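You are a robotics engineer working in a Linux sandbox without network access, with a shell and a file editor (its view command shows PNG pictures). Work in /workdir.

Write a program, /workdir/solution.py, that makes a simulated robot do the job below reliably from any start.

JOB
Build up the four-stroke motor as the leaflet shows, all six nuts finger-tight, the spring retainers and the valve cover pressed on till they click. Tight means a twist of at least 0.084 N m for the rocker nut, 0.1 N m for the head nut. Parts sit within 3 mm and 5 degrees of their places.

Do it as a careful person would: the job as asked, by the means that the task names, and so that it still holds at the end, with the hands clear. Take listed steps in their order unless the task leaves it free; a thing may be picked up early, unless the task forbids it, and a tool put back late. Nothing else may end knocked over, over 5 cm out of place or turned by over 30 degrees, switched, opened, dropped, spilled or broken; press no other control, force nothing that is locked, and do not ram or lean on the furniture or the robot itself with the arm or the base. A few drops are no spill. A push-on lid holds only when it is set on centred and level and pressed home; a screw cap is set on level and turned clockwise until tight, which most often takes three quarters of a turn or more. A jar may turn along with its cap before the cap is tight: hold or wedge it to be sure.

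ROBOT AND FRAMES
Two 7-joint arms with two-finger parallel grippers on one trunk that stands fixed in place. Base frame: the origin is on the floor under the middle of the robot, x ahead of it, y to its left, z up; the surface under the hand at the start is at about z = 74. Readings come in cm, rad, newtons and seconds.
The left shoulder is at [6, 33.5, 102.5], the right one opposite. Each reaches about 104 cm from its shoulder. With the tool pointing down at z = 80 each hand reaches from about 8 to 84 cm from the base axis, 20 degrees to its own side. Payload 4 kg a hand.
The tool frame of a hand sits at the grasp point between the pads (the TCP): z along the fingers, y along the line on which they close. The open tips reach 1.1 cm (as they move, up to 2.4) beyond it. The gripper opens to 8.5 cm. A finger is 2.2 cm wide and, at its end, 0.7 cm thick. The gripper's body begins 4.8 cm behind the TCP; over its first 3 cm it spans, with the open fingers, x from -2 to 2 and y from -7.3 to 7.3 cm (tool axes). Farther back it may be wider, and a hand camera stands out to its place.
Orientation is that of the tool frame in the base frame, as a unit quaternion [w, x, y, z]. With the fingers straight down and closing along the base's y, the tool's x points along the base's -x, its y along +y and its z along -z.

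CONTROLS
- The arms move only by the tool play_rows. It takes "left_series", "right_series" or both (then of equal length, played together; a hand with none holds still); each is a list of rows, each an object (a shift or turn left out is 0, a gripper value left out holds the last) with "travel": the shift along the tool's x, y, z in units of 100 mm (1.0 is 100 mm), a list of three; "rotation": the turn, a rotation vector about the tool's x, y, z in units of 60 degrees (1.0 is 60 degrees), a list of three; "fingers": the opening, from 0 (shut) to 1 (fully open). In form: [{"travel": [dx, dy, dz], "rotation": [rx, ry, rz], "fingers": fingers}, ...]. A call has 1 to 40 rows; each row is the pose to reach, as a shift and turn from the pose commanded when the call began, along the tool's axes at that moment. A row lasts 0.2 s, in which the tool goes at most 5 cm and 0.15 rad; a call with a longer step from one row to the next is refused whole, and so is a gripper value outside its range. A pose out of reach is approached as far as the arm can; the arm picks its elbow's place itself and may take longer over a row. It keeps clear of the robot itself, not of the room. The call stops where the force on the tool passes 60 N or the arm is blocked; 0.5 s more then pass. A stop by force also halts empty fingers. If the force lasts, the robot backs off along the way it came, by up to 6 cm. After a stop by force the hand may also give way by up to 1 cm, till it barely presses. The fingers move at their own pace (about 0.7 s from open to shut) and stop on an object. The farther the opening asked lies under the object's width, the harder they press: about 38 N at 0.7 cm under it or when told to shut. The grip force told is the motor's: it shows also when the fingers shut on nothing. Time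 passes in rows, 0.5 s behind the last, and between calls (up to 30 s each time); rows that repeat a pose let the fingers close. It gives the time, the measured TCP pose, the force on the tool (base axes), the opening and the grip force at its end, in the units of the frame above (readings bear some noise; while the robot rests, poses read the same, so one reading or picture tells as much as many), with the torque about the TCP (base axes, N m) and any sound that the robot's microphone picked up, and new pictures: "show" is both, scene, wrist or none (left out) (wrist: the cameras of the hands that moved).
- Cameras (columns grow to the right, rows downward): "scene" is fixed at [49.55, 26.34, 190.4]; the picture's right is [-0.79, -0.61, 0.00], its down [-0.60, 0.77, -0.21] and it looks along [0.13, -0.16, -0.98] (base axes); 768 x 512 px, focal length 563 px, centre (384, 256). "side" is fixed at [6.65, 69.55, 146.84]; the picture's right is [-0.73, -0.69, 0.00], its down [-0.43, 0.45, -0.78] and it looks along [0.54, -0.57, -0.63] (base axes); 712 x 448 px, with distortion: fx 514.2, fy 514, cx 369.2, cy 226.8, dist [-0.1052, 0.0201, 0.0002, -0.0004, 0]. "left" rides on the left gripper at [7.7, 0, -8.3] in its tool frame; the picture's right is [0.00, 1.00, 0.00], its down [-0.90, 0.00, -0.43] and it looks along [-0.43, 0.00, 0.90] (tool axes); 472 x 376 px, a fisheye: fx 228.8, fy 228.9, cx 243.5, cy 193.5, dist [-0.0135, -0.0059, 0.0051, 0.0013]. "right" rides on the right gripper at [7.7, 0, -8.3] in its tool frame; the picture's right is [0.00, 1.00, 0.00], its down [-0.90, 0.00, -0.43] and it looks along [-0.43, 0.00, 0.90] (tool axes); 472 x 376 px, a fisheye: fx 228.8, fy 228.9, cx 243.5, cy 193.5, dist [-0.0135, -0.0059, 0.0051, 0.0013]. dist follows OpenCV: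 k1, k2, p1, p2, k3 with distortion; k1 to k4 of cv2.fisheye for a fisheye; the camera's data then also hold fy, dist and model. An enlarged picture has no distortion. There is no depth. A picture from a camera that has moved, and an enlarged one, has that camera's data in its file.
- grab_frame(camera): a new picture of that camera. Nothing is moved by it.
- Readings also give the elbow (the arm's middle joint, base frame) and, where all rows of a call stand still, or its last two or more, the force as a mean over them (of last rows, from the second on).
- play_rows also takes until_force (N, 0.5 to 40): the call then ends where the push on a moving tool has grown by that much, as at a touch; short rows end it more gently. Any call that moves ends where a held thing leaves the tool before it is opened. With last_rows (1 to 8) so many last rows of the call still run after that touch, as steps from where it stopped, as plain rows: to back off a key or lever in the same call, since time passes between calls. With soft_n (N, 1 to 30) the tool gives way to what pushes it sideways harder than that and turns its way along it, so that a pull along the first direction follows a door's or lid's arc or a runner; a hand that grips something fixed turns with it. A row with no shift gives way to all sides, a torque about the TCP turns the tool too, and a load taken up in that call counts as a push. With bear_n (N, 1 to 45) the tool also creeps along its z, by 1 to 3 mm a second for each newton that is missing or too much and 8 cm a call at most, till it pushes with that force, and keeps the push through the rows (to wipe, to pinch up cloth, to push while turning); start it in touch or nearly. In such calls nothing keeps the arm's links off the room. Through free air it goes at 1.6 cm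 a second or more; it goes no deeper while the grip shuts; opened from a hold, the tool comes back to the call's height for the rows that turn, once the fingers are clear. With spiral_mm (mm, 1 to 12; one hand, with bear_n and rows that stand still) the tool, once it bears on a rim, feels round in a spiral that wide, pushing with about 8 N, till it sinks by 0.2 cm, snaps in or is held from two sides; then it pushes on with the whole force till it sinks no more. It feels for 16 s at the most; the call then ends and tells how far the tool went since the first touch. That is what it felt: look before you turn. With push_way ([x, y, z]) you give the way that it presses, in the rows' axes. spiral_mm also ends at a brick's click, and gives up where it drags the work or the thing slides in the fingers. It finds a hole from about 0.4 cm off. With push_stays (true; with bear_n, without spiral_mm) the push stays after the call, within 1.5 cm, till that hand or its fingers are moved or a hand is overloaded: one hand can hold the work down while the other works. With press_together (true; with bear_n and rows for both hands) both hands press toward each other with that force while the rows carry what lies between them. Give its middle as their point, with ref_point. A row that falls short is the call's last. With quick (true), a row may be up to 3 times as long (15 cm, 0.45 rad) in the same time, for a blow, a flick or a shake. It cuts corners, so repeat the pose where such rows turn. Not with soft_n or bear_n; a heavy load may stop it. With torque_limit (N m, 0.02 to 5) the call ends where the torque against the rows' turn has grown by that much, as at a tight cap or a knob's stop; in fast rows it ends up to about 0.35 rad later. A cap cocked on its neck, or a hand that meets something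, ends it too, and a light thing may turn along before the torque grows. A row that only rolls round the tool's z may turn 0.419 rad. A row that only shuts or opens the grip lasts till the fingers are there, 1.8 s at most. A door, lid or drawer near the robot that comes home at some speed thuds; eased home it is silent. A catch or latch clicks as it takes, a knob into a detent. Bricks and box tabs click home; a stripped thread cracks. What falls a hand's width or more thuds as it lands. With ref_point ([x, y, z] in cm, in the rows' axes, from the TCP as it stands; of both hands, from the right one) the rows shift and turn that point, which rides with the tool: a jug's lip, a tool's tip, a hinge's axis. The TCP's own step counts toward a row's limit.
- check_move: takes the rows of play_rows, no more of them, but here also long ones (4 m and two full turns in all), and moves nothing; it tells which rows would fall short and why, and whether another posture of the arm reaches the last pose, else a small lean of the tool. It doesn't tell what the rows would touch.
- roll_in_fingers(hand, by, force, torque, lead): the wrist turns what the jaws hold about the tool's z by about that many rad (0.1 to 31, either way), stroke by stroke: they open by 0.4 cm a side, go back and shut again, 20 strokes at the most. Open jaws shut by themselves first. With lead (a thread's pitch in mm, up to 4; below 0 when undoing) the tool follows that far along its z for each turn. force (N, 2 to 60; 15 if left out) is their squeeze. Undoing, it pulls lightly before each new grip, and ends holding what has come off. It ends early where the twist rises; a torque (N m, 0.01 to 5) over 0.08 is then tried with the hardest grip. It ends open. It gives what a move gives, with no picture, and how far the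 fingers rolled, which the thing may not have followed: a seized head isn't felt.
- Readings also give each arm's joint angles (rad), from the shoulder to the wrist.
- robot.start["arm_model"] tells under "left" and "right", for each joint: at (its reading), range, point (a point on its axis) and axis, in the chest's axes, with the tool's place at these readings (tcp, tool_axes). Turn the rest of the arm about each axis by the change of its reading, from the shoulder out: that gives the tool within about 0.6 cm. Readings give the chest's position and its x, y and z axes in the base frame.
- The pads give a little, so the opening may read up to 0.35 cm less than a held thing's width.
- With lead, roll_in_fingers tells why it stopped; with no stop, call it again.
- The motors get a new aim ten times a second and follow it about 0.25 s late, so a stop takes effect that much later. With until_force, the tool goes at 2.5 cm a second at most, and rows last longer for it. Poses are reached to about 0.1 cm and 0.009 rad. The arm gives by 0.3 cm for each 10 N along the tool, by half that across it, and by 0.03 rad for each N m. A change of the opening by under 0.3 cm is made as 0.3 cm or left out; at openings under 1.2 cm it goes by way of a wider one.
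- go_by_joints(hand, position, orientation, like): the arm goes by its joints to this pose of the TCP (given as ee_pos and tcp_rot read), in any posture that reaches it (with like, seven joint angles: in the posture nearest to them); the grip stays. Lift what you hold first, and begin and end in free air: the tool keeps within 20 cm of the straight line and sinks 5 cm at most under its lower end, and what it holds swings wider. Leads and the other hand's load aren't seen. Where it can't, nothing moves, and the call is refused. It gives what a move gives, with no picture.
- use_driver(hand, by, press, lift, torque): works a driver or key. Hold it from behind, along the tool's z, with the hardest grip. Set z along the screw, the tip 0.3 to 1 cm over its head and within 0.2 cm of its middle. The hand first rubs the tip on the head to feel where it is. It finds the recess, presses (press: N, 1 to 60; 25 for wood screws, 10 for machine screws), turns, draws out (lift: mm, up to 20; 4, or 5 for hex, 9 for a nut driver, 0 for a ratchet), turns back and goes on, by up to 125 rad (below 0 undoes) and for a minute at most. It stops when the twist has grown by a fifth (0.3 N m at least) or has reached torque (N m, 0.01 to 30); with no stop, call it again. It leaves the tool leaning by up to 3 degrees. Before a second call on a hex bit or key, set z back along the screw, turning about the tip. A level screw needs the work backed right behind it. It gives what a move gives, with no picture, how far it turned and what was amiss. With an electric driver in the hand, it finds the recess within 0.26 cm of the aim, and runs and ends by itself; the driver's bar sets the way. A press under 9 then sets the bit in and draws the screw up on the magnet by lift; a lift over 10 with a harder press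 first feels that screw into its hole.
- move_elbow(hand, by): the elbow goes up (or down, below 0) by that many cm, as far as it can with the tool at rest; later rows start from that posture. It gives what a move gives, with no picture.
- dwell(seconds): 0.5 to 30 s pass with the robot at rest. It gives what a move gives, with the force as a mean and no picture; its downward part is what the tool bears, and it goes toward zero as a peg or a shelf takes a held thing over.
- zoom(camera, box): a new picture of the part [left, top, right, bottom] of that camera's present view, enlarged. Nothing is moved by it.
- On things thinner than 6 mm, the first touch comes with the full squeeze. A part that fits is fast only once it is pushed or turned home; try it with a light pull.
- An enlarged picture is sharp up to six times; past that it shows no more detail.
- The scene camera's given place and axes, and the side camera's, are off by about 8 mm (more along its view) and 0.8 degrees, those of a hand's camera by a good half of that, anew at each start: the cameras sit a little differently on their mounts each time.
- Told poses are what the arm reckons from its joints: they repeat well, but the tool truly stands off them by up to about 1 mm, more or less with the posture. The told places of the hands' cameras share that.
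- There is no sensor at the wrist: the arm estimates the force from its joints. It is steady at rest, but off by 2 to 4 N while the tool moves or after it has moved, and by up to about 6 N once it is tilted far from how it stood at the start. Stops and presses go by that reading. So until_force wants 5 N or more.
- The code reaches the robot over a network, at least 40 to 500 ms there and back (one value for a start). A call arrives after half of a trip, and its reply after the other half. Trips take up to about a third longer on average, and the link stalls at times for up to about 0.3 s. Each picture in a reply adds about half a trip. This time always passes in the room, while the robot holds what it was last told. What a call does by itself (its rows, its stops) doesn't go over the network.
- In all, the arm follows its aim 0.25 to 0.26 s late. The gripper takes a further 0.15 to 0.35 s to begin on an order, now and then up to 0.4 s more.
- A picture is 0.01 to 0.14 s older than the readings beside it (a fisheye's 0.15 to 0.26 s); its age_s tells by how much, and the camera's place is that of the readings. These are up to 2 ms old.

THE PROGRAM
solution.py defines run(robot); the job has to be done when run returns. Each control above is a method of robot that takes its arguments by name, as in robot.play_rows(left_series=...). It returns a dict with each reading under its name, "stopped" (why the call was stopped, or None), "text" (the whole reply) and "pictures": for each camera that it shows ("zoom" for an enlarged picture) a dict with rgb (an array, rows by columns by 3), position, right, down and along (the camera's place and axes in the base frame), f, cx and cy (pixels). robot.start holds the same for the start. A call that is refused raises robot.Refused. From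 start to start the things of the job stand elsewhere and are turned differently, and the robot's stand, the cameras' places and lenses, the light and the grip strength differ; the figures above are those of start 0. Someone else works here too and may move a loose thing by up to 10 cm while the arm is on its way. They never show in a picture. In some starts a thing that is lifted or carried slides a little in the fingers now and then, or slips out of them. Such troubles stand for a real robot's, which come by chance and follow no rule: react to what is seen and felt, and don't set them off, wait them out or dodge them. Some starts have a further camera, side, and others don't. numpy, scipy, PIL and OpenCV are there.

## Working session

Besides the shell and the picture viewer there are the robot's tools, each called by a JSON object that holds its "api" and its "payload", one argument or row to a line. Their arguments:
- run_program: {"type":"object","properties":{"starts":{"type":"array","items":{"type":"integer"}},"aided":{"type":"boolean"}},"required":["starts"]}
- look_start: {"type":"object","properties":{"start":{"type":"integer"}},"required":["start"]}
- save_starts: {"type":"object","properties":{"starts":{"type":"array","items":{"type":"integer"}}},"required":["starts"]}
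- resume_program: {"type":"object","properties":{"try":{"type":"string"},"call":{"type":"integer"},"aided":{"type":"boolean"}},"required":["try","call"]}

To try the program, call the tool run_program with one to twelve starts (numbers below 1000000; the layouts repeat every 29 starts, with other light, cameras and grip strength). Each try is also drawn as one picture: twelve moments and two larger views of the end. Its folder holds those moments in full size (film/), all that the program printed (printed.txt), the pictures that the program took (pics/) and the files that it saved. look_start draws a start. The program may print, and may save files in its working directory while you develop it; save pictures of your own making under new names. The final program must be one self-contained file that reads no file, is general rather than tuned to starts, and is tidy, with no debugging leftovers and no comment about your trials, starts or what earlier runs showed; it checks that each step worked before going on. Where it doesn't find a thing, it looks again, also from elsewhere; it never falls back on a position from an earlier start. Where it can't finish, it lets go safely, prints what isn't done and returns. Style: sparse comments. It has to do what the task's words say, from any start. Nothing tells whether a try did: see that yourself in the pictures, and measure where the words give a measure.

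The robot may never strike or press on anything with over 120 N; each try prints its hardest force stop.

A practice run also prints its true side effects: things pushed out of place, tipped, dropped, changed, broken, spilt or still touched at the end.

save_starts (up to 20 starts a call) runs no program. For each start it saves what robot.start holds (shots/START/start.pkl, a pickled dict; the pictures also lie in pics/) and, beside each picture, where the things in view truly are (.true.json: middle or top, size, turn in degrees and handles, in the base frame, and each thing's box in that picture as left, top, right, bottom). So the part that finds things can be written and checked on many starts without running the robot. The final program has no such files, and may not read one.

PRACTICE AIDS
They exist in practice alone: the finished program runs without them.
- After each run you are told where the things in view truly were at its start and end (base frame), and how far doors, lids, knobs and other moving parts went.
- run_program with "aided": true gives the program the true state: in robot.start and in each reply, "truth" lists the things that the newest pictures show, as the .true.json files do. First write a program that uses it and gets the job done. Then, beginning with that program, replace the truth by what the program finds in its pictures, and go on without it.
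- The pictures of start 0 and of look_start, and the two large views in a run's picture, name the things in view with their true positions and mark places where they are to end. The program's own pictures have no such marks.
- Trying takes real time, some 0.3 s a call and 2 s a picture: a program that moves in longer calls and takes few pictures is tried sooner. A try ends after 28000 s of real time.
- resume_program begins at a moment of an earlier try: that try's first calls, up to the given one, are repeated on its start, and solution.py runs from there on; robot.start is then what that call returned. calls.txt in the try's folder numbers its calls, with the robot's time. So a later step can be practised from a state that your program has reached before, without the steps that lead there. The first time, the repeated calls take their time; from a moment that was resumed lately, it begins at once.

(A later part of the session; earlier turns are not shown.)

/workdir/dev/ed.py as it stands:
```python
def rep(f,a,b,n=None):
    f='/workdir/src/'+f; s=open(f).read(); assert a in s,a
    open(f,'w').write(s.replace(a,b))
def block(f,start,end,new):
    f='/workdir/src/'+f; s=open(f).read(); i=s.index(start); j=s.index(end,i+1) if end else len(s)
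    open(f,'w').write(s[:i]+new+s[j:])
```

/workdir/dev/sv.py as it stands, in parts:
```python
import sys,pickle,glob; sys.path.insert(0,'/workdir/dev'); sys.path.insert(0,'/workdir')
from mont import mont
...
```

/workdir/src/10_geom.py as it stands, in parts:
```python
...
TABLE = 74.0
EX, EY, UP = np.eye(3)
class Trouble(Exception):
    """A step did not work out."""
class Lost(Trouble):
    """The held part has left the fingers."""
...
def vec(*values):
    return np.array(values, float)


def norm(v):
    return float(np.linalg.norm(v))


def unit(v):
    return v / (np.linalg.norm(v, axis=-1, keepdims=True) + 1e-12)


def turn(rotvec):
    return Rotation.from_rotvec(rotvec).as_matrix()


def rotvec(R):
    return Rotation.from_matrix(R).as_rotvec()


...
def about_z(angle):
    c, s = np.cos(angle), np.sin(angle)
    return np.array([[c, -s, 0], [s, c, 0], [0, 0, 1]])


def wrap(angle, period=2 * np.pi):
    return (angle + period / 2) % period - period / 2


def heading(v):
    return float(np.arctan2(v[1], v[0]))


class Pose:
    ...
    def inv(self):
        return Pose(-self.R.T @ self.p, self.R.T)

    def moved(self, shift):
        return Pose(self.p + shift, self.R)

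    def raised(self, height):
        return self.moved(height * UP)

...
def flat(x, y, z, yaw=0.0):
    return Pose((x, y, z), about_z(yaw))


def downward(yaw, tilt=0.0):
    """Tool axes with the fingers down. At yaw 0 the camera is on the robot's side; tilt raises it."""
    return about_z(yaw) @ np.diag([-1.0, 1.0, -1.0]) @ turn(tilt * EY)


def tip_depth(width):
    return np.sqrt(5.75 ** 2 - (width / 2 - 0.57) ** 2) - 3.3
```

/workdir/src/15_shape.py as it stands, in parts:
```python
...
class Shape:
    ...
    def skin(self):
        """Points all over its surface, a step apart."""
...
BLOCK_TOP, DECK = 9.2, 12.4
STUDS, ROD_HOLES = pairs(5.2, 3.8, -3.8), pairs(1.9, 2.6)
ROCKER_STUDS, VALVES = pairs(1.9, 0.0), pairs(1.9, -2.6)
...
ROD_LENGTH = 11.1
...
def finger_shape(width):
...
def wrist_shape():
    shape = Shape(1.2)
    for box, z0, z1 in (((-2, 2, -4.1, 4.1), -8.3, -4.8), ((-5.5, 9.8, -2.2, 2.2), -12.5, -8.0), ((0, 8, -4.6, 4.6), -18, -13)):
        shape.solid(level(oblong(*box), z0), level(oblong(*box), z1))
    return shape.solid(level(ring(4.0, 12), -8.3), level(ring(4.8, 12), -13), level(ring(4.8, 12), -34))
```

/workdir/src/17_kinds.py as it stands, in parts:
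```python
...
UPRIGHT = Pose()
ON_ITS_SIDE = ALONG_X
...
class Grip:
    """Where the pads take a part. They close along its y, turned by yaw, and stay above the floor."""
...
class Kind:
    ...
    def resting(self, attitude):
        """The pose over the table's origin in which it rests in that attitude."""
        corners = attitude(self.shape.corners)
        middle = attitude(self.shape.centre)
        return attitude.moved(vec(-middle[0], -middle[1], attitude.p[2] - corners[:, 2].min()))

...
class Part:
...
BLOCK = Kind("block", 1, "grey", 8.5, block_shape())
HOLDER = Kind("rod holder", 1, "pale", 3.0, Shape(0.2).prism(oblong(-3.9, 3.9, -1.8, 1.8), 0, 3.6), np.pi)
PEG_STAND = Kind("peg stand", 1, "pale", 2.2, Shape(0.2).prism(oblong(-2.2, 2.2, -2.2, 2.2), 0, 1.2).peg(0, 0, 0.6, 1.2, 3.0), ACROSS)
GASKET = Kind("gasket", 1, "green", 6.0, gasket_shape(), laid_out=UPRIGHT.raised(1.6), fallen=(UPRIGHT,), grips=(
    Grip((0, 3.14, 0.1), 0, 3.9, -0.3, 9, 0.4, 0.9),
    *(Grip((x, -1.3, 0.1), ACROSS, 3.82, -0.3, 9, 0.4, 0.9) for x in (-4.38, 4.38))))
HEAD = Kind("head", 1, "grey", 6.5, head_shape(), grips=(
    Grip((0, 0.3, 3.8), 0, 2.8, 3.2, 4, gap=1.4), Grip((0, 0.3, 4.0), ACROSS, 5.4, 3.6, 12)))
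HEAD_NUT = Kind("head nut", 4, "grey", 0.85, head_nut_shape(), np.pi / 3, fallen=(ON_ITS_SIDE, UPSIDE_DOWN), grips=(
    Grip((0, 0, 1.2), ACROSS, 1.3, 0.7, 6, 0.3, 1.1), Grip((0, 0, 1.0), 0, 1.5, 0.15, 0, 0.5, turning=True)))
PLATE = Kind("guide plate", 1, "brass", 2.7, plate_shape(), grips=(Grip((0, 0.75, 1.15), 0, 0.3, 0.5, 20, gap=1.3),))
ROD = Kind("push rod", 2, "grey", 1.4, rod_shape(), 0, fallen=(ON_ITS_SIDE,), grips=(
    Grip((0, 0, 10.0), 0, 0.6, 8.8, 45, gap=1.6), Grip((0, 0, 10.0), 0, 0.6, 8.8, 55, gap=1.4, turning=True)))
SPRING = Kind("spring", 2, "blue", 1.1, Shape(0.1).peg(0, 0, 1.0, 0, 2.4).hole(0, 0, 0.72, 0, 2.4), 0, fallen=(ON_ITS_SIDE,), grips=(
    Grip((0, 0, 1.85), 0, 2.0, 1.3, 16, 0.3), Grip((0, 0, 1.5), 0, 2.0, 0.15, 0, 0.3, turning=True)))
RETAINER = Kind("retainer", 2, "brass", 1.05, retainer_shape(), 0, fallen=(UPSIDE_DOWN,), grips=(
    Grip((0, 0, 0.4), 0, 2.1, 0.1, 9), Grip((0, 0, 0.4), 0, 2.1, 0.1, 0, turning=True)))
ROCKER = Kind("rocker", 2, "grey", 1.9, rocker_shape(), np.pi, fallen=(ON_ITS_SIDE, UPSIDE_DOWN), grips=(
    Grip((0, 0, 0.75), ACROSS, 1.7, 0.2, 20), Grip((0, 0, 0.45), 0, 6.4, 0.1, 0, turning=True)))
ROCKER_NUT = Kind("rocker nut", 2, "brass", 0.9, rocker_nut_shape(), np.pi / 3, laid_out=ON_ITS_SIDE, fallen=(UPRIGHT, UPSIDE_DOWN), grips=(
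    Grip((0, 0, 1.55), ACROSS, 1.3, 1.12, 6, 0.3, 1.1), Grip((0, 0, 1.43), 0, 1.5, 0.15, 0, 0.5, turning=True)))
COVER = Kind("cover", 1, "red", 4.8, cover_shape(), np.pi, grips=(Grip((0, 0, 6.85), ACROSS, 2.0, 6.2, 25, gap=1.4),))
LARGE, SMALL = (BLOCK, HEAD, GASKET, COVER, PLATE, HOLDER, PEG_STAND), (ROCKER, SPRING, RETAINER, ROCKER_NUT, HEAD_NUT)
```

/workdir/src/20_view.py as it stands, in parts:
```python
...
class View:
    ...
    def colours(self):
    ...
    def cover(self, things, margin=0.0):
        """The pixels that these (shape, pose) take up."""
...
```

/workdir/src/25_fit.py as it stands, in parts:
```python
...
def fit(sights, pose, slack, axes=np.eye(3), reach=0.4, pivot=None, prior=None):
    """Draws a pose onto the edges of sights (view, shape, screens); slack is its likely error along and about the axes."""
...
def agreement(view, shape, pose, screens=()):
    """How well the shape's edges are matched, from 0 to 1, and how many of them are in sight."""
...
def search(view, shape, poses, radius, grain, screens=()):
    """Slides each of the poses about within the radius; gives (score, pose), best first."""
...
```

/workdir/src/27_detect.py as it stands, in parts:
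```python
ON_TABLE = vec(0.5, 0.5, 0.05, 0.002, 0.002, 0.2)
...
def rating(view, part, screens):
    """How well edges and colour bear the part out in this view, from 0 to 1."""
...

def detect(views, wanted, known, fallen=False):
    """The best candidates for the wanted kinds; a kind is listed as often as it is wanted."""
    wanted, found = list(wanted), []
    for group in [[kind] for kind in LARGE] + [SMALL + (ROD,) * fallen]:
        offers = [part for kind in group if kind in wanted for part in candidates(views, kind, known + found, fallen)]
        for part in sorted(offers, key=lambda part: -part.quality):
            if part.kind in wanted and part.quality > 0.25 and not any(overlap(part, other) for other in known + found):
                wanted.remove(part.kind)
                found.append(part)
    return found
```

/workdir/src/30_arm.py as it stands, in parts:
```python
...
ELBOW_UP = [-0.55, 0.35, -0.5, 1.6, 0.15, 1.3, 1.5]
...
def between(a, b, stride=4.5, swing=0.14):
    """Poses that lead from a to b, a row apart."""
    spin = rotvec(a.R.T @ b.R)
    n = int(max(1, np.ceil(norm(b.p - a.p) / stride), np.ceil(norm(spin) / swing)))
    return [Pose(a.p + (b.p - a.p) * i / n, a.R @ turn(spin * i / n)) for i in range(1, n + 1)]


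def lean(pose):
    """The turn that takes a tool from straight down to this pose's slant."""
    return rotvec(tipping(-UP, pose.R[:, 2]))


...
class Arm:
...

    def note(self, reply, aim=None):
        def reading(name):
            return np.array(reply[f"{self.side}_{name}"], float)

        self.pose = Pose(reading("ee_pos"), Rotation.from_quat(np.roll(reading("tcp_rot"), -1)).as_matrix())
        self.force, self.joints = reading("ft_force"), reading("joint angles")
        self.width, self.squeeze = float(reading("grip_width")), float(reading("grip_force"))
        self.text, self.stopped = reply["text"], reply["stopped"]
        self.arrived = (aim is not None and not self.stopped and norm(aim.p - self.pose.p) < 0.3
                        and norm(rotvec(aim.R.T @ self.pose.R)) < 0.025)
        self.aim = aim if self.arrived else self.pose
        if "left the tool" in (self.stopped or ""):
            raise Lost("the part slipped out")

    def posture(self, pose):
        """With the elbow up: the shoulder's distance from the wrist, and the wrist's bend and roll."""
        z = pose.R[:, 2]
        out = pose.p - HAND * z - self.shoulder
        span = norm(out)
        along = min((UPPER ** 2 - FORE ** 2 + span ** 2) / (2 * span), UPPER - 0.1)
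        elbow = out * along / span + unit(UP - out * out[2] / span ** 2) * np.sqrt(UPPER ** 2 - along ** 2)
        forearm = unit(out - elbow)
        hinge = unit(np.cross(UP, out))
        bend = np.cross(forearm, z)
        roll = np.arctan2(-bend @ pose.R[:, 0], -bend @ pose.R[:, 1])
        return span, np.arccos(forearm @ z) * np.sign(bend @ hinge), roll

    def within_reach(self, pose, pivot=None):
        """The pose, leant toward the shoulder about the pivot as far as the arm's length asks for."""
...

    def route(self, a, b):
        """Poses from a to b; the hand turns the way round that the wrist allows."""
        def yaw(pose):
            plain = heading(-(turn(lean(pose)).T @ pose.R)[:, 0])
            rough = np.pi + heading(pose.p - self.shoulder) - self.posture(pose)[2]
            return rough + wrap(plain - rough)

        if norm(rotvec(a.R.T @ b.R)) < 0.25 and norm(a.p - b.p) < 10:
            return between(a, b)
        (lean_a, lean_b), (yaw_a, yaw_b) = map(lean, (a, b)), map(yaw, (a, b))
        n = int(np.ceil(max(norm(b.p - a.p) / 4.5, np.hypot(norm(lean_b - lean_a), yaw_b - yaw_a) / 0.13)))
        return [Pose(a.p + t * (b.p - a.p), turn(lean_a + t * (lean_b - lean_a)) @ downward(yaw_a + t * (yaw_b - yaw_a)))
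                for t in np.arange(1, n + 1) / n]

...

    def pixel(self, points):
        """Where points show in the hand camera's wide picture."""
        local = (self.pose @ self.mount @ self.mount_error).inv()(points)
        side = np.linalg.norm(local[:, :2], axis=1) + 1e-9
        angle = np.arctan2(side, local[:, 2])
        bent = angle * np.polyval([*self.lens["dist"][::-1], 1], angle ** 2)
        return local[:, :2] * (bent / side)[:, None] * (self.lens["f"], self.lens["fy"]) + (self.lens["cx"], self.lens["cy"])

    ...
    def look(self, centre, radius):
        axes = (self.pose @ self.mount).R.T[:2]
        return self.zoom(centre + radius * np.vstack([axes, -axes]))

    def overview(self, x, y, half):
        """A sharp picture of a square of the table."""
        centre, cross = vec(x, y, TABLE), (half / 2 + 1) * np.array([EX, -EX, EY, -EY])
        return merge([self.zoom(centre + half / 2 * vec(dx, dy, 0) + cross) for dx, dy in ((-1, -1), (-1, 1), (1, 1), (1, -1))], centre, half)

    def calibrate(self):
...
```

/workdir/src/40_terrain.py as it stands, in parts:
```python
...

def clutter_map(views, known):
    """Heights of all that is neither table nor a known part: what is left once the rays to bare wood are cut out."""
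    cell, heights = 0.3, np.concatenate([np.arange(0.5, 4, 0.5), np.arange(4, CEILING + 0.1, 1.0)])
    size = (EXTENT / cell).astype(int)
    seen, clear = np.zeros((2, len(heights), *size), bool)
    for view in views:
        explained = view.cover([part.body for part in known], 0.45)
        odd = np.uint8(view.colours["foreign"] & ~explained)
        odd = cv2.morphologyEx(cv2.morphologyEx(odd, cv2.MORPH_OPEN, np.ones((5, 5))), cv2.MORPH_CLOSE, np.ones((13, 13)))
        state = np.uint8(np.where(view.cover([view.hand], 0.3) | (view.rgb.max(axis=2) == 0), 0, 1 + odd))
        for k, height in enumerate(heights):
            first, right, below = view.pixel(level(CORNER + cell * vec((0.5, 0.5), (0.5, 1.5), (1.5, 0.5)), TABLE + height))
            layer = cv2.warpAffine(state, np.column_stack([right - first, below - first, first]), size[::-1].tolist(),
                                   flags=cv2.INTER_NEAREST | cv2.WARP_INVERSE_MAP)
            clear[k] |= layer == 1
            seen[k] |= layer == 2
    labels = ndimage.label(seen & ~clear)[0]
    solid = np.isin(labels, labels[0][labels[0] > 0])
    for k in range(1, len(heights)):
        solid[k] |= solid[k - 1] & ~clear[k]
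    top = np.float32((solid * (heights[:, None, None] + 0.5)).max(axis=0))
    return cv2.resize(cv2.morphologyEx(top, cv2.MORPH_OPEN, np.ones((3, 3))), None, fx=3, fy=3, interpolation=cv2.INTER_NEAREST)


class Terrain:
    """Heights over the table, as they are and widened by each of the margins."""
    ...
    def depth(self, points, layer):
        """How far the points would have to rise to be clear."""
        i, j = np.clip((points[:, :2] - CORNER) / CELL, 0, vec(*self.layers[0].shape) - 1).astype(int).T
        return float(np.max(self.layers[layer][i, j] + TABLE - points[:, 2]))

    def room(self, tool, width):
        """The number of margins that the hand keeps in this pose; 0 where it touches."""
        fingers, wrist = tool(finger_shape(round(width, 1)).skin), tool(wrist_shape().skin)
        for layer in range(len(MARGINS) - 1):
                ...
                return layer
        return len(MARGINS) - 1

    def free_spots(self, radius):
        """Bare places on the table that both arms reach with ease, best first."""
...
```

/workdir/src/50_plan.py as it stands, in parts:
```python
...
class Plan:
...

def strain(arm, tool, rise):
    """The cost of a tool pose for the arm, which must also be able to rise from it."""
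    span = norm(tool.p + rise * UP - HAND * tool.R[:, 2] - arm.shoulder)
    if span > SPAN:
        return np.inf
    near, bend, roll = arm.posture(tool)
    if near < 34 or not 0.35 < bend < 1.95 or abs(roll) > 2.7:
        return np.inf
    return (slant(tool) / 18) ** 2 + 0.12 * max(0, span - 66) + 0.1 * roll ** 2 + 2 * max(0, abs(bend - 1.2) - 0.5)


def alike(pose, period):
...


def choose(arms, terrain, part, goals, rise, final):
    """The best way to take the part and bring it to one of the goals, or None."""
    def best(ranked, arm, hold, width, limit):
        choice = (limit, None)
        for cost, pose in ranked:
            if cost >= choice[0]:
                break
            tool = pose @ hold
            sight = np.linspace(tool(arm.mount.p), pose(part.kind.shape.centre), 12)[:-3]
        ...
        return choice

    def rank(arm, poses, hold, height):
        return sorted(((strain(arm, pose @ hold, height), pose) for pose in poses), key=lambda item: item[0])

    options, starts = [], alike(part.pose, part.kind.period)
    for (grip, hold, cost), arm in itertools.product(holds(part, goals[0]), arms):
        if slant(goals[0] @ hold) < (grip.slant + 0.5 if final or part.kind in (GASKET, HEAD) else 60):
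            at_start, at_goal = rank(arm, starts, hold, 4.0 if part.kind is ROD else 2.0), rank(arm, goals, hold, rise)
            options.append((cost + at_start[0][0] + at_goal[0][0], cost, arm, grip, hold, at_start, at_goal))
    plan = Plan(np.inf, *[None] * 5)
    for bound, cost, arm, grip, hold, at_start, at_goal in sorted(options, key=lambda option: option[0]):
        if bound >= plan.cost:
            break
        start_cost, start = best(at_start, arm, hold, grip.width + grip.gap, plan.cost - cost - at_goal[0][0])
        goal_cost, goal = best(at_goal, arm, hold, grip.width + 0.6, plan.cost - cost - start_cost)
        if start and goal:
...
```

View /workdir/v/a.png

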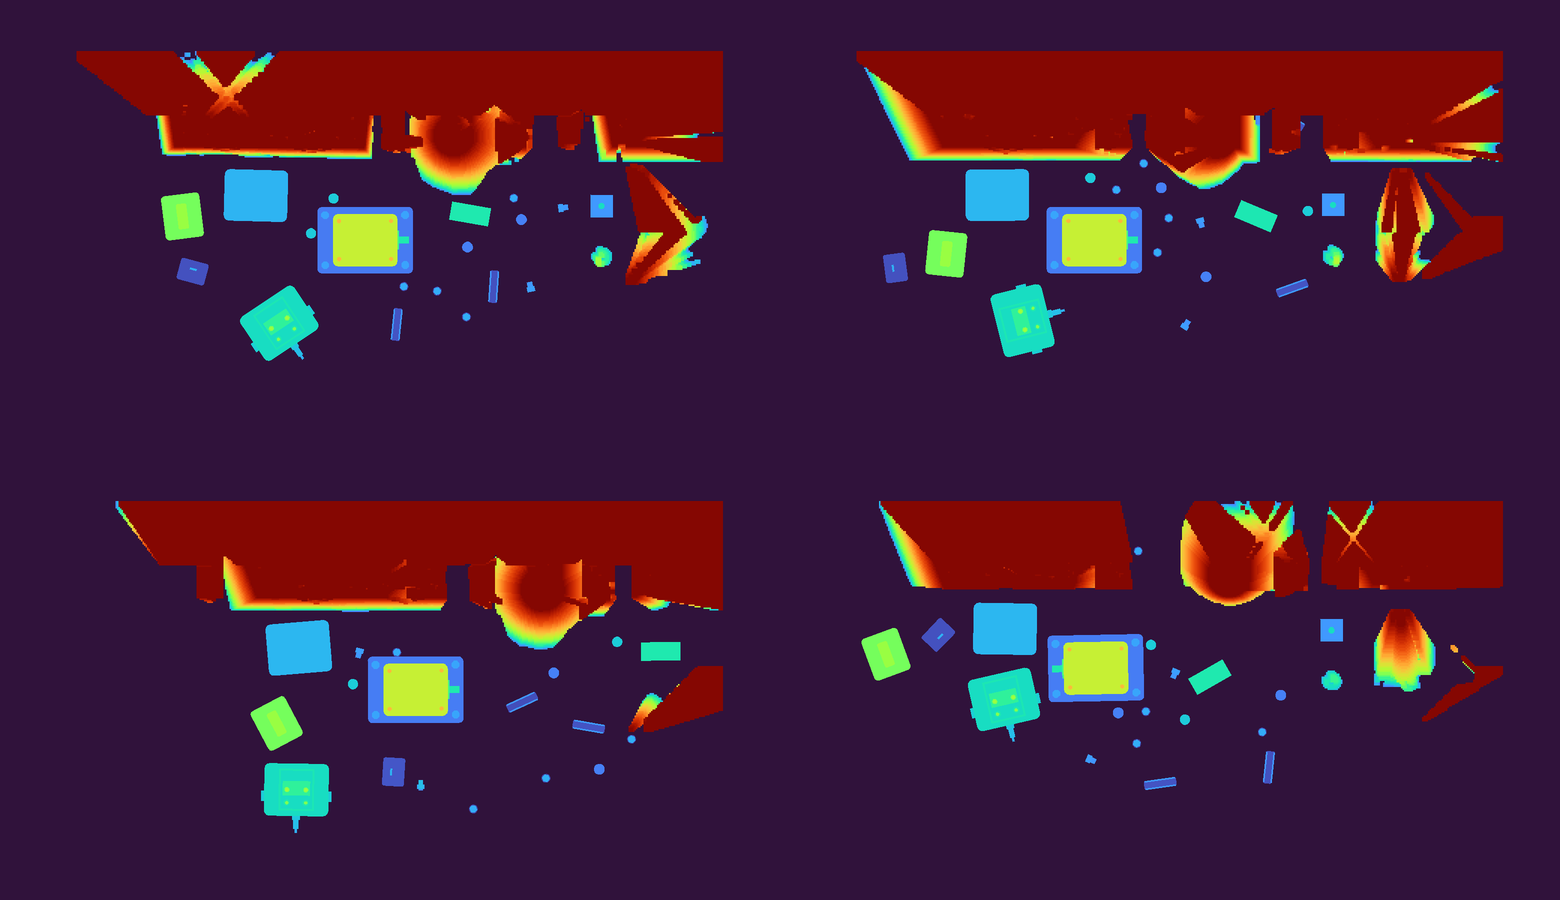

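```bash
cd /workdir
cat > /tmp/e.py <<'E'
import sys; sys.path.insert(0,'/workdir/dev')
from ed import *
block('30_arm.py','    def note(self','    def posture(','''    def note(self, reply):
        def reading(name):
            return np.array(reply[f"{self.side}_{name}"], float)

        self.pose = Pose(reading("ee_pos"), Rotation.from_quat(np.roll(reading("tcp_rot"), -1)).as_matrix())
        self.force, self.width = reading("ft_force"), float(reading("grip_width"))
        self.text, self.stopped = reply["text"], reply["stopped"]
        if "left the tool" in (self.stopped or ""):
            raise Lost("the part slipped out")

    def is_at(self, pose, within=0.3):
        return norm(pose.p - self.pose.p) < within and norm(rotvec(pose.R.T @ self.pose.R)) < 0.04

''')
block('30_arm.py','    def route(','    def pixel(','''    def route(self, *corners, fineness=1):
        """Poses from corner to corner; the hand turns the way round that the wrist allows."""
        def yaw(pose):
            plain = heading(-(turn(lean(pose)).T @ pose.R)[:, 0])
            rough = np.pi + heading(pose.p - self.shoulder) - self.posture(pose)[2]
            return rough + wrap(plain - rough)

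        path = []
        for a, b in zip(corners, corners[1:]):
            (lean_a, lean_b), (yaw_a, yaw_b) = map(lean, (a, b)), map(yaw, (a, b))
            n = fineness * int(np.ceil(max(0.1, norm(b.p - a.p) / 4.0, np.hypot(norm(lean_b - lean_a), yaw_b - yaw_a) / 0.13)))
            path += [Pose(a.p + t * (b.p - a.p), turn(lean_a + t * (lean_b - lean_a)) @ downward(yaw_a + t * (yaw_b - yaw_a)))
                     for t in np.arange(1, n + 1) / n]
        return path

    def play(self, path, width=None, **options):
        grip = {} if width is None else {"fingers": float(np.clip(width / 8.5, 0, 1))}
        rows = [{"travel": (step.p / 10).tolist(), "rotation": (rotvec(step.R) * 3 / np.pi).tolist(), **grip}
                for step in (self.pose.inv() @ pose for pose in path)]
        self.note(self.robot.play_rows(**{f"{self.side}_series": rows}, **options))

    def follow(self, path, width=None):
        """Plays a path of any length, and takes it up again where the arm lags behind."""
        goal, stalls = path[-1], 0
        while stalls < 3:
            self.play((path + [goal])[:40], width)
            if self.stopped:
                break
            if len(path) <= 40 and self.is_at(goal, 0.4):
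                return
            gaps = [norm(pose.p - self.pose.p) + 10 * norm(rotvec(pose.R.T @ self.pose.R)) for pose in path[:40]]
            reached = int(np.argmin(gaps))
            stalls += reached < 38
            path = between(self.pose, path[reached]) + path[reached + 1:]
        raise Trouble(f"the {self.side} arm did not get through")

    def move(self, pose, width=None, stride=4.5):
        self.follow(between(self.pose, pose, stride), width)

    def fingers(self, width):
        self.play([self.pose], width)

    def feel(self, pose, stride, force=6):
        """Goes toward the pose, and tells whether it met something on the way."""
        way = unit(pose.p - self.pose.p)
        for _ in range(6):
            before, path = self.force, between(self.pose, pose, stride)
            self.play(path[:40], until_force=force)
            if (before - self.force) @ way > (0.45 if self.stopped else 0.8) * force:
                return True
            if not self.stopped and len(path) <= 40:
                return False
        return True

    def unfold(self, pose):
        """Goes by the joints into the elbow-up posture."""
        quaternion = np.roll(Rotation.from_matrix(pose.R).as_quat(), 1).tolist()
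        self.note(self.robot.go_by_joints(hand=self.side, position=pose.p.tolist(), orientation=quaternion, like=ELBOW_UP))

''')
rep('27_detect.py','for group in [[kind] for kind in LARGE] + [SMALL + (ROD,) * fallen]:','for group in ([BLOCK], [HEAD], [GASKET], [COVER], [PLATE], [HOLDER, PEG_STAND], SMALL + (ROD,) * fallen):')
rep('17_kinds.py','''    Grip((0, 0, 10.0), 0, 0.6, 8.8, 45, gap=1.6), Grip''','''    Grip((0, 0, 10.55), 0, 0.6, 9.6, 45, gap=1.6), Grip''')
rep('50_plan.py','def strain(arm, tool, rise):','def strain(arm, tool, rise, best_roll=0.0):')
rep('50_plan.py','0.1 * roll ** 2','0.1 * (roll - best_roll) ** 2')
rep('50_plan.py','''    def rank(arm, poses, hold, height):
        return sorted(((strain(arm, pose @ hold, height), pose)''','''    def rank(arm, poses, hold, *needs):
        return sorted(((strain(arm, pose @ hold, *needs), pose)''')
rep('50_plan.py','rank(arm, goals, hold, rise)','rank(arm, goals, hold, rise, best_roll)')
rep('50_plan.py','def choose(arms, terrain, part, goals, rise, final):','def choose(arms, terrain, part, goals, rise, final, best_roll=0.0):')
rep('40_terrain.py','def clutter_map(views, known):','def clutter_map(views, bodies):')
rep('40_terrain.py','view.cover([part.body for part in known], 0.45)','view.cover(bodies, 0.45)')
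rep('40_terrain.py','neither table nor a known part','neither table nor one of the bodies')
E
python /tmp/e.py
cat > src/60_bench.py <<'E'
# ---------------------------------------------------------------- the bench

# Stations from which the table is surveyed: the tool's x, its tilt, and the x of the square that it looks at.
ROWS = ((44, 0.0, 46), (58, 0.15, 63), (79, 0.5, 79))
COLUMNS = {"left": (50, 30, 10), "right": (-46, -28, -10)}
STATIONS = [(side, y, *row) for side in COLUMNS for i, row in enumerate(ROWS) for y in COLUMNS[side][::-1 if i % 2 else 1]]
SURE, PLAUSIBLE = 0.5, 0.3


@dataclass
class Load:
    part: Part
    arm: Arm
    grip: Grip
    hold: Pose

    @property
    def pose(self):
        return self.arm.pose @ self.hold.inv()


class Bench:
    """What is known to lie on the table, and the ways to look at it and move it."""

    def __init__(self, robot):
        self.arms = {side: Arm(robot, side) for side in COLUMNS}
        self.parts, self.views, self.explained, self.doubts = [], [], [], []
        self.clutter, self.load = None, None

    def all_of(self, kind, mounted=False):
        return [part for part in self.parts if part.kind is kind and part.mounted == mounted]

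    def terrain(self, *without):
        return Terrain(self.clutter, [part for part in self.parts if part not in without])

    def screens(self, view, part):
        """All that may hide the part in this view."""
        near = [other.body for other in self.parts if other is not part
                and norm(other.centre - part.centre) < other.kind.shape.radius + part.kind.shape.radius + 5]
        held = [(self.load.part.kind.shape, self.load.pose)] if self.load and self.load.part is not part else []
        return near + held + [view.hand]

    # ------------------------------------------------------------ getting about

    def wake(self):
        for arm in self.arms.values():
            arm.unfold(Pose((44, 42 * arm.sign, 106), downward(arm.sign * np.pi / 2)))
        for arm in self.arms.values():
            for x, y in ((50, 44), (42, 30), (44, 14)):
                arm.follow(arm.route(arm.pose, Pose((x, y * arm.sign, 104), downward(np.pi))))
                if arm.calibrate():
                    break
            else:
                raise Trouble(f"the {arm.side} camera does not show the fingers")
            arm.follow(arm.route(arm.pose, arm.home), 8.5)

    def travel(self, arm, goal, width=None):
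        """Goes over all that stands in the way, no higher than it must."""
        for other in self.arms.values():
            if other is not arm and goal is not arm.home and not other.is_at(other.home, 2):
                self.travel(other, other.home)
        if self.clutter is None:
            return arm.follow(arm.route(arm.pose, goal), width)
        terrain = self.terrain()
        body = [finger_shape(round(w, 1)).skin[::3] for w in (arm.width, width or arm.width)] + [wrist_shape().skin]
        if self.load and self.load.arm is arm:
            body.append(self.load.hold.inv()(self.load.part.kind.shape.skin[::3]))
        body = np.vstack(body)

        def excess(poses, layer, room):
            return max(0, room + max(terrain.depth(arm.within_reach(pose)(body), layer) for pose in poses))

        def gate(pose, height):
            ends = [pose.moved(way * (height - pose.p[2]) / way[2]) for way in (UP, pose.R[:, 2])]
            return min(((3 * excess(between(pose, end, 1.5), 2, 0) + excess([end], -1, 1), end) for end in ends), key=lambda item: item[0])

        ways = []
        for height in np.arange(max(arm.pose.p[2], goal.p[2]), max(arm.pose.p[2], goal.p[2], 109) + 1, 2.0):
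            (leaving, up), (arriving, down) = gate(arm.pose, height), gate(goal, height)
            detour = [pose.moved(min(0, 56 - pose.p[0]) * EX) for pose in (up, down)]
            for corners in ([up, down], [up, *detour, down]):
                risk = leaving + arriving + excess(arm.route(*corners, fineness=2), -1, 1)
                ways.append((10 * risk + height + len(corners), corners))
            if min(cost for cost, _ in ways) <= height + 4:
                break
        corners = min(ways, key=lambda way: way[0])[1]
        path = [arm.within_reach(pose) for pose in arm.route(arm.pose, *corners, goal)]
        path = [pose for a, b in zip([arm.pose] + path, path) for pose in between(a, b)]
        arm.follow(path, width)

    def park(self):
        for arm in self.arms.values():
            if not arm.is_at(arm.home, 2):
                self.travel(arm, arm.home)

    # ------------------------------------------------------------ looking

    def photograph(self, stations):
        views = []
        for side, y, x, tilt, middle in stations:
            self.travel(self.arms[side], Pose((x, y, 106), downward(np.pi, tilt)), 8.5)
            views.append(self.arms[side].overview(middle, y, 21))
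        return views

    def missing(self):
        return [kind for kind in LARGE + SMALL + (ROD,)
                for _ in range(kind.count - sum(part.kind is kind for part in self.parts))]

    def take_stock(self, views, fallen):
        found = detect(views, self.missing(), self.parts, self.doubts, fallen)
        self.parts += found
        for holder in (part for part in found if part.kind is HOLDER):
            rods = [Part(ROD, holder.pose @ Pose((x, 0, 0.6)), holder.quality) for x in (-2.35, 2.35)]
            self.parts += rods[:self.missing().count(ROD)]
        self.explained += [part.body for part in self.parts if part.pose not in [pose for _, pose in self.explained]]
        self.clutter = clutter_map(self.views, self.explained)

    def survey(self, fallen=False):
        self.views, self.explained = self.photograph(STATIONS), []
        self.take_stock(self.views, fallen)

    def look_around(self, spot, fallen):
        """Looks for what is missing from the stations that are nearest to the spot."""
        nearest = sorted(STATIONS, key=lambda station: norm(vec(station[4], station[1]) - spot[:2]))[:4]
        self.take_stock(self.photograph([station for station in STATIONS if station in nearest]), fallen)

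    def locate(self, arm, part, radius=1.2):
        """Takes a close look at a part that rests where it was last seen, or near; tells whether it is there."""
        shape = part.kind.shape
        view = arm.look(part.centre, shape.radius + radius)
        screens = self.screens(view, part)
        if part.kind is ROD and part.pose.R[2, 2] > 0.9:
            tilts = [turn(vec(a, b, 0)) for a in (-0.05, 0, 0.05) for b in (-0.05, 0, 0.05)]
            guesses, slack, radius = [Pose(part.pose.p, R @ about_z(part.pose.yaw)) for R in tilts], vec(0.3, 0.3, 0.02, 0.06, 0.06, 0), 0.7
        else:
            spread = 0 if not part.kind.period and part.pose.R[2, 2] > 0.9 else min(0.5, 0.7 / shape.radius)
            guesses, slack = [part.pose.turned(about_z(yaw), part.centre) for yaw in np.unique(np.linspace(-spread, spread, 7))], ON_TABLE
        ranked = search(view, shape, guesses, radius, np.clip(0.02 * shape.radius, 0.04, 0.1), screens)
        seen = [Part(part.kind, fit([(view, shape, screens)], pose, slack, reach=0.2)) for _, pose in ranked[:3]]
        quality, pose = max(((rating(view, one, screens), one.pose) for one in seen), key=lambda item: item[0], default=(0, None))
        if quality > PLAUSIBLE:
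            part.pose, part.quality = pose, quality
        return quality > PLAUSIBLE

    def gauge(self):
        """Measures how the load sits in the fingers."""
        load, arm = self.load, self.load.arm
        shape, expected = load.part.kind.shape, load.pose
        view = arm.look(expected(shape.centre), shape.radius + 0.6)
        sights, pivot = [(view, shape, [view.hand])], vec(*load.grip.centre)
        slack = vec(0.08, 0.03, 0.12, 0.015, 0.06, 0.015)
        swings = np.linspace(-1, 1, 7) * min(0.3, 1.2 / shape.radius)
        guesses = [expected.turned(turn(angle * arm.pose.R[:, 1]), expected(pivot)).raised(-drop)
                   for angle in swings for drop in (-0.3, 0, 0.3, 0.6)]
        guesses.sort(key=lambda pose: -agreement(view, shape, pose, [view.hand])[0])
        fits = [fit(sights, pose, slack, arm.pose.R, 0.25, pivot) for pose in [expected] + guesses[:3]]
        scores = [agreement(view, shape, pose, [view.hand])[0] for pose in fits]
        best = int(np.argmax(vec(0.06, 0, 0, 0) + scores))
        load.hold = fits[best].inv() @ arm.pose
        return scores[best]

    # ------------------------------------------------------------ taking and putting down

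    def stand_off(self, part, plan):
        """The tool's pose over a part from which it is looked at and taken."""
        tool = part.pose @ plan.hold
        top = part.pose(part.kind.shape.corners)[:, 2].max()
        clear = max(2.5, top + 1.2 - tool(finger_shape(round(plan.grip.width + plan.grip.gap, 1)).corners)[:, 2].min())
        return tool.moved(tool.R[:, 2] * clear / tool.R[2, 2])

    def take(self, part, plan):
        """Closes the fingers on a part that lies where the plan has it, and lifts it clear."""
        arm, grip, tool = plan.arm, plan.grip, part.pose @ plan.hold
        way = tool.R[:, 2]
        arm.move(self.stand_off(part, plan))
        above = arm.pose
        arm.move(tool.moved(-way * min(2.0, 0.7 * norm(above.p - tool.p))), stride=1.0)
        touched = arm.feel(tool, 0.3, 8)
        if touched and (tool.p - arm.pose.p) @ way > 0.3:
            arm.move(above)
            raise Trouble(f"something is in the way of the {part.kind.name}")
        arm.fingers(max(0, grip.width - grip.pinch))
        if not -0.35 < arm.width - grip.width < 0.3 or arm.width < max(0, grip.width - grip.pinch) + 0.1:
            arm.fingers(grip.width + grip.gap)
            arm.move(above)
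            raise Trouble(f"the fingers missed the {part.kind.name}")
        self.parts.remove(part)
        self.load = Load(part, arm, grip, plan.hold @ Pose(tool.inv()(arm.pose.p) * (1, 0, 1)))
        arm.move(arm.pose.raised(4.0 if part.kind is ROD else 1.5), stride=0.6)

    def let_go(self, pose, gap=None):
        """Opens the fingers and draws them off the part, which stays at the pose."""
        load, arm = self.load, self.load.arm
        load.part.pose, self.load = pose, None
        self.parts.append(load.part)
        arm.fingers(load.grip.width + (gap or load.grip.gap))
        arm.move(arm.pose.raised(0.3), stride=0.3)
        arm.move(arm.within_reach(self.stand_off(load.part, load)), stride=1.0)

    def put_down(self, goal):
        load, arm = self.load, self.load.arm
        self.travel(arm, (goal @ load.hold).raised(2.0))
        self.gauge()
        arm.move((goal @ load.hold).raised(0.7))
        arm.feel((goal @ load.hold).raised(-0.1), 0.15)
        self.let_go(goal)


E
cat > src/70_job.py <<'E'
# ---------------------------------------------------------------- the job

@dataclass
class Step:
    """Heights are over the carrier's base: where the part ends, where it first rests, and where it starts to go on."""
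    kind: Kind
    carrier: Kind
    places: list
    seat: float
    entry: float
    rest: float = 0.0
    push: float = 0.0
    pitch: float = 0.0
    twist: float = 0.0


MIDDLE = [(0, 0)]
STEPS = (
    Step(GASKET, BLOCK, MIDDLE, BLOCK_TOP, BLOCK_TOP + 4.1),
    Step(HEAD, BLOCK, MIDDLE, BLOCK_TOP + 0.2, BLOCK_TOP + 4.1),
    Step(HEAD_NUT, HEAD, STUDS, 3.0, 3.9, rest=0.7, pitch=0.125, twist=0.18),
    Step(PLATE, HEAD, MIDDLE, 4.4, 7.5),
    Step(ROD, HEAD, ROD_HOLES, 6.45 - ROD_LENGTH, 4.65),
    Step(SPRING, HEAD, VALVES, 3.0, 6.45),
    Step(RETAINER, HEAD, VALVES, 5.2, 6.45, rest=0.2, push=25),
    Step(ROCKER, HEAD, ROCKER_STUDS, 6.4, 7.5),
    Step(ROCKER_NUT, HEAD, ROCKER_STUDS, 6.65, 7.5, rest=0.65, pitch=0.1, twist=0.15),
    Step(COVER, HEAD, MIDDLE, 3.0, 8.6, rest=0.3, push=30),
)
HOVER = 1.0
SIXTH = np.pi / 3


class Job(Bench):
    def carrier(self, step):
        return next(part for part in self.parts if part.kind is step.carrier)

    def seat(self, step, place, yaw=0.0):
        return self.carrier(step).pose @ flat(*place, step.seat, yaw)

    # ------------------------------------------------------------ fetching

    def plan(self, step, place):
        """The easiest part to take, a plan for it, and whether that plan leads to its seat or only to a better place."""
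        arms, seat = self.arms.values(), self.seat(step, place).raised(step.rest)
        rise, options = step.entry + HOVER - step.seat - step.rest, []
        for part in self.all_of(step.kind):
            terrain = self.terrain(part)
            plan = choose(arms, terrain, part, alike(seat, step.kind.period), rise, True, -2.0 * bool(step.pitch))
            options += [(plan.cost, part, plan, True)] if plan else []
            if step.kind not in (GASKET, ROD) and (not plan or plan.cost > 7):
                attitude = ON_ITS_SIDE if part.pose.R[2, 2] < -0.9 else UPRIGHT
                goals = [flat(*spot, TABLE, yaw) @ step.kind.resting(attitude)
                         for spot in terrain.free_spots(step.kind.shape.radius)[:1] for yaw in np.arange(24) * np.pi / 12]
                plan = goals and choose(arms, terrain, part, goals, 2.0, False)
                options += [(plan.cost + 4, part, plan, False)] if plan else []
        if not options:
            raise Trouble(f"no way to take the {step.kind.name}")
        return min(options, key=lambda option: option[0] + 20 * max(0, SURE - option[1].quality))[1:]

    def fetch(self, step, place):
        """Ends with a part in the fingers in a hold that fits the seat; gives its yaw on the seat."""
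        sighted = None
        for _ in range(12):
            if not self.all_of(step.kind):
                self.survey(fallen=True)
            part, plan, final = self.plan(step, place)
            arm, part.pose = plan.arm, plan.start
            if final and step.kind.shape.radius > 6.5 and sighted is not arm:
                self.travel(arm, (plan.goal @ plan.hold).raised(step.entry + HOVER - step.seat - step.rest), 8.5)
                self.sight(arm, step, place)
                sighted = arm
            self.travel(arm, self.stand_off(part, plan), plan.grip.width + plan.grip.gap)
            if not self.locate(arm, part):
                self.give_up_on(part)
            elif norm(part.pose.p - plan.start.p) < 0.7 and self.terrain(part).room(part.pose @ plan.hold, arm.width):
                self.take(part, plan)
                if final:
                    return (self.carrier(step).pose.inv() @ plan.goal).yaw
                self.put_down(plan.goal)
        raise Trouble(f"the {step.kind.name} could not be fetched")

    def give_up_on(self, part):
        self.parts.remove(part)
        self.doubts.append(part)
        self.look_around(part.centre, fallen=True)

    # ------------------------------------------------------------ fitting

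    def sight(self, arm, step, place):
        """Measures the carrier from where the arm is, around the seat."""
        carrier = self.carrier(step)
        shape, spot = carrier.kind.shape, vec(*place, step.entry if step.kind.shape.radius < 6.5 else step.seat + 1)
        view = arm.look(carrier.pose(spot), 4.5 if step.kind.shape.radius < 6.5 else 9.0)
        screens = self.screens(view, carrier)
        pose = fit([(view, shape, screens)], carrier.pose, vec(0.2, 0.2, 0.06, 0.002, 0.002, 0.01), reach=0.35, pivot=spot)
        quality = agreement(view, shape, pose, screens)[0]
        if quality > PLAUSIBLE:
            shift = pose @ carrier.pose.inv()
            for part in self.parts:
                if part.mounted or part is carrier:
                    part.pose = shift @ part.pose
        return quality

    def insert(self, step, place, yaw):
        """Lowers the load onto its seat, or as far as it goes without force."""
        load, arm = self.load, self.load.arm
        entry = step.entry - step.seat

        def tool(height):
            return (self.seat(step, place, yaw) @ load.hold).raised(height)

        def height():
            return arm.pose.p[2] - tool(0).p[2]

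        for attempt in range(4):
            self.travel(arm, tool(entry + HOVER))
            if step.kind.shape.radius < 6.5:
                self.sight(arm, step, place)
            self.gauge()
            arm.move(tool(entry + 0.75))
            arm.move(tool(entry + 0.35), stride=0.2)
            arm.feel(tool(max(entry - 0.6, step.rest - 0.2)), 0.15)
            for spiral in (False, True):
                if height() > step.rest + 0.15 and spiral:
                    arm.play([arm.pose], bear_n=8, spiral_mm=3, push_way=(-arm.pose.R[2]).tolist())
                if height() > step.rest + 0.15 and height() < entry - 0.3:
                    arm.feel(arm.pose.raised(step.rest + 0.5 - height()), 0.3) or arm.feel(arm.pose.raised(step.rest - 0.15 - height()), 0.15)
            if height() < step.rest + 0.25:
                return
            arm.move(arm.pose.raised(entry + HOVER - height()), stride=0.5)
        raise Trouble(f"the {step.kind.name} does not go on")

    def press(self, step):
        """Pushes the load down till it clicks."""
        arm, start = self.load.arm, self.load.arm.pose
        for _ in range(8):
            arm.play(between(arm.pose, arm.pose.raised(-0.25), 0.08) + [arm.pose.raised(-0.25)])
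            if "click" in arm.text:
                return
        raise Trouble(f"the {step.kind.name} does not click")

    def thread(self, step, seat):
        """Turns the held nut down its stud, stroke by stroke, and tightens it."""
        load, arm = self.load, self.load.arm
        grip, axis = load.grip, load.pose.p
        lead, turned = step.pitch / (2 * np.pi), 0.0

        def stroke(path, **options):
            spin = [heading(pose.R[:, 0]) for pose in [arm.pose] + path]
            arm.play(path, **options)
            done = np.unwrap(spin)
            k = int(np.argmin([norm(rotvec(pose.R.T @ arm.pose.R)) for pose in path]))
            return done[0] - done[k + 1] - wrap(heading(arm.pose.R[:, 0]) - done[k + 1])

        def upright(yaw):
            tips = vec(*axis[:2], seat.p[2] + max(0, step.rest - lead * turned) + grip.floor + 0.05)
            return arm.within_reach(Pose(tips + tip_depth(grip.width) * UP, downward(yaw)), tips + 0.4 * UP)

        def roll(pose, by, sink):
            n = int(np.ceil(abs(by) / 0.4))
            return [pose @ flat(0, 0, sink * by * i / n, by * i / n) for i in range(n + 1)]

        first = np.arange(1, 41) * 0.125
        first = first[first < 2.6 - arm.posture(arm.pose)[2]]
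        turned += stroke([arm.within_reach(arm.pose.turned(about_z(-a), axis).raised(-lead * a), axis + UP) for a in first], torque_limit=0.2)
        if not arm.feel(arm.pose.raised(0.5), 0.12):
            return False
        load.part.pose, load.part.mounted, self.load = seat, True, None
        self.parts.append(load.part)
        arm.move(upright(heading(-arm.pose.R[:, 0])))
        for _ in range(16):
            arm.fingers(grip.width + 0.7)
            back = SIXTH * int((arm.posture(arm.pose)[2] + 2.65) / SIXTH)
            arm.play(roll(upright(heading(-arm.pose.R[:, 0])), -back, 0))
            arm.fingers(grip.width - 0.2)
            gain = stroke(roll(arm.pose, 2.6 - arm.posture(arm.pose)[2], lead), torque_limit=0.15)
            turned += gain
            if arm.stopped and (gain < 1 or lead * turned > step.rest - 0.05):
                break
        arm.fingers(grip.width + 0.7)
        arm.play(roll(upright(heading(-arm.pose.R[:, 0])), -SIXTH * round(arm.posture(arm.pose)[2] / SIXTH) - 1e-3, 0))
        for _ in range(3):
            arm.note(arm.robot.roll_in_fingers(hand=arm.side, by=4.0, lead=10 * step.pitch, torque=step.twist))
            if "rose to the torque" in (arm.stopped or ""):
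                break
        arm.move(arm.within_reach(arm.pose.raised(3.0)), stride=1.0)
        return True

    def check(self, arm, part):
        """Tells whether the part is seen on its seat."""
        shape = part.kind.shape
        view = arm.look(part.centre if part.kind is not ROD else part.pose(10 * UP), min(shape.radius, 3.0 if part.kind is ROD else 99) + 1.5)
        screens = self.screens(view, part)
        guesses = [part.pose @ flat(0, 0, z, yaw) for z in (0, 0.3, 0.6) for yaw in (np.arange(4) * SIXTH / 4 if part.kind.period == SIXTH else [0])]
        fits = [fit([(view, shape, screens)], pose, vec(0.08, 0.08, 0.2, 0.01, 0.01, 0.1), reach=0.25) for pose in guesses]
        quality, pose = max(((agreement(view, shape, pose, screens)[0], pose) for pose in fits), key=lambda item: item[0])
        return quality, part.pose.inv() @ pose

    def mount(self, step, place):
        yaw = self.fetch(step, place)
        part, arm = self.load.part, self.load.arm
        self.insert(step, place, yaw)
        if step.pitch:
            if not self.thread(step, self.seat(step, place, yaw)):
                raise Trouble("no thread")
        else:
            if step.push:
                self.press(step)
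            self.let_go(self.seat(step, place, yaw), 0.6)
        part.mounted = True
        self.sight(arm, step, place)
        self.check(arm, part)
        if part.kind is HEAD:
            self.locate(arm, part, 0.3)


def run(robot):
    job = Job(robot)
    job.wake()
    job.survey()
    for step in STEPS:
        for place in step.places:
            job.mount(step, place)
    job.park()
E
cat > /tmp/e.py <<'E'
import sys; sys.path.insert(0,'/workdir/dev')
from ed import *
rep('27_detect.py','def detect(views, wanted, known, fallen=False):','def detect(views, wanted, known, doubts=(), fallen=False):')
rep('27_detect.py','''        for part in sorted(offers, key=lambda part: -part.quality):''','''        for part in offers:
            part.quality -= 0.12 * sum(other.kind is part.kind and norm(other.centre - part.centre) < 1 for other in doubts)
        for part in sorted(offers, key=lambda part: -part.quality):''')
E
python /tmp/e.py; python -c "
import sys; sys.path.insert(0,'dev')
from sv import *
for k in LARGE+SMALL+(ROD,): print(k.name, round(k.shape.radius,2))"
```

```text
block 13.05
head 9.73
gasket 7.69
cover 6.57
guide plate 3.47
rod holder 4.66
peg stand 3.45
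rocker 3.3
spring 1.56
retainer 1.11
rocker nut 1.21
head nut 1.17
push rod 5.55
```

```bash
cd /workdir && ls runs/020_start0 runs/020_start0/pics | head -30; head -5 runs/021_start12/calls.txt | cut -c1-200; tail -3 runs/020_start0/calls.txt | cut -c1-200; ls runs/021_start12/pics | head -5; du -sh runs; df -h /workdir | tail -1; cat dev/lg.sh dev/mont.py
```

```text
runs/020_start0:
calls.txt
film
film.png
log.txt
pics
printed.txt
shots.pkl
solution.py

runs/020_start0/pics:
230_left.json
230_left.png
231_right.json
231_right.png
232_side.json
232_side.png
233_scene.json
233_scene.png
237_zoom.json
237_zoom.png
240_zoom.json
240_zoom.png
243_zoom.json
243_zoom.png
246_zoom.json
246_zoom.png
249_zoom.json
249_zoom.png
253_zoom.json
1 3.3 s go_by_joints
2 6.5 s go_by_joints
3 10.0 s play_rows
4 11.0 s play_rows
5 11.3 s zoom
216 355.0 s play_rows
217 355.0 s zoom
218 357.4 s play_rows
000_left.json
000_left.png
000_right.json
000_right.png
000_scene.json
1.4G	runs
/dev/vda        252G  3.0G   79G   4% /
sed -E 's/q67 \[[^]]*\] \[[^]]*\]//; s/stopped in row [0-9]+ \((left|right) hand\): the force on the tool changed[^|]*//; s/stops so far: [0-9]+//' /workdir/runs/$(printf %03d $1)_start*/log.txt | cut -c1-${2:-200} | grep -v '^shot\|^ [lr] '; tail -1 /workdir/runs/$(printf %03d $1)_start*/calls.txt
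import sys,pickle,numpy as np
from PIL import Image, ImageDraw
def mont(ims,out,cols=3,labels=None,size=None):
    if size: ims=[np.array(Image.fromarray(i).resize((size,int(size*i.shape[0]/i.shape[1])),Image.LANCZOS)) for i in ims]
    h=max(i.shape[0] for i in ims); w=max(i.shape[1] for i in ims)
    rows=(len(ims)+cols-1)//cols
    W=Image.new('RGB',(w*cols,h*rows))
    for k,i in enumerate(ims):
        im=Image.fromarray(i).convert('RGB')
        if labels: ImageDraw.Draw(im).text((3,3),str(labels[k]),fill=(255,255,0),stroke_width=1,stroke_fill=(0,0,0))
        W.paste(im,((k%cols)*w,(k//cols)*h))
    W.save(out)
if __name__=='__main__':
    S=pickle.load(open(sys.argv[1]+'/shots.pkl','rb')); idx=[int(a) for a in sys.argv[2].split(',')]
    mont([S[i]['rgb'] for i in idx],'v/a.png',int(sys.argv[3]) if len(sys.argv)>3 else 3,[f"{i} {S[i]['tag']}" for i in idx])
```

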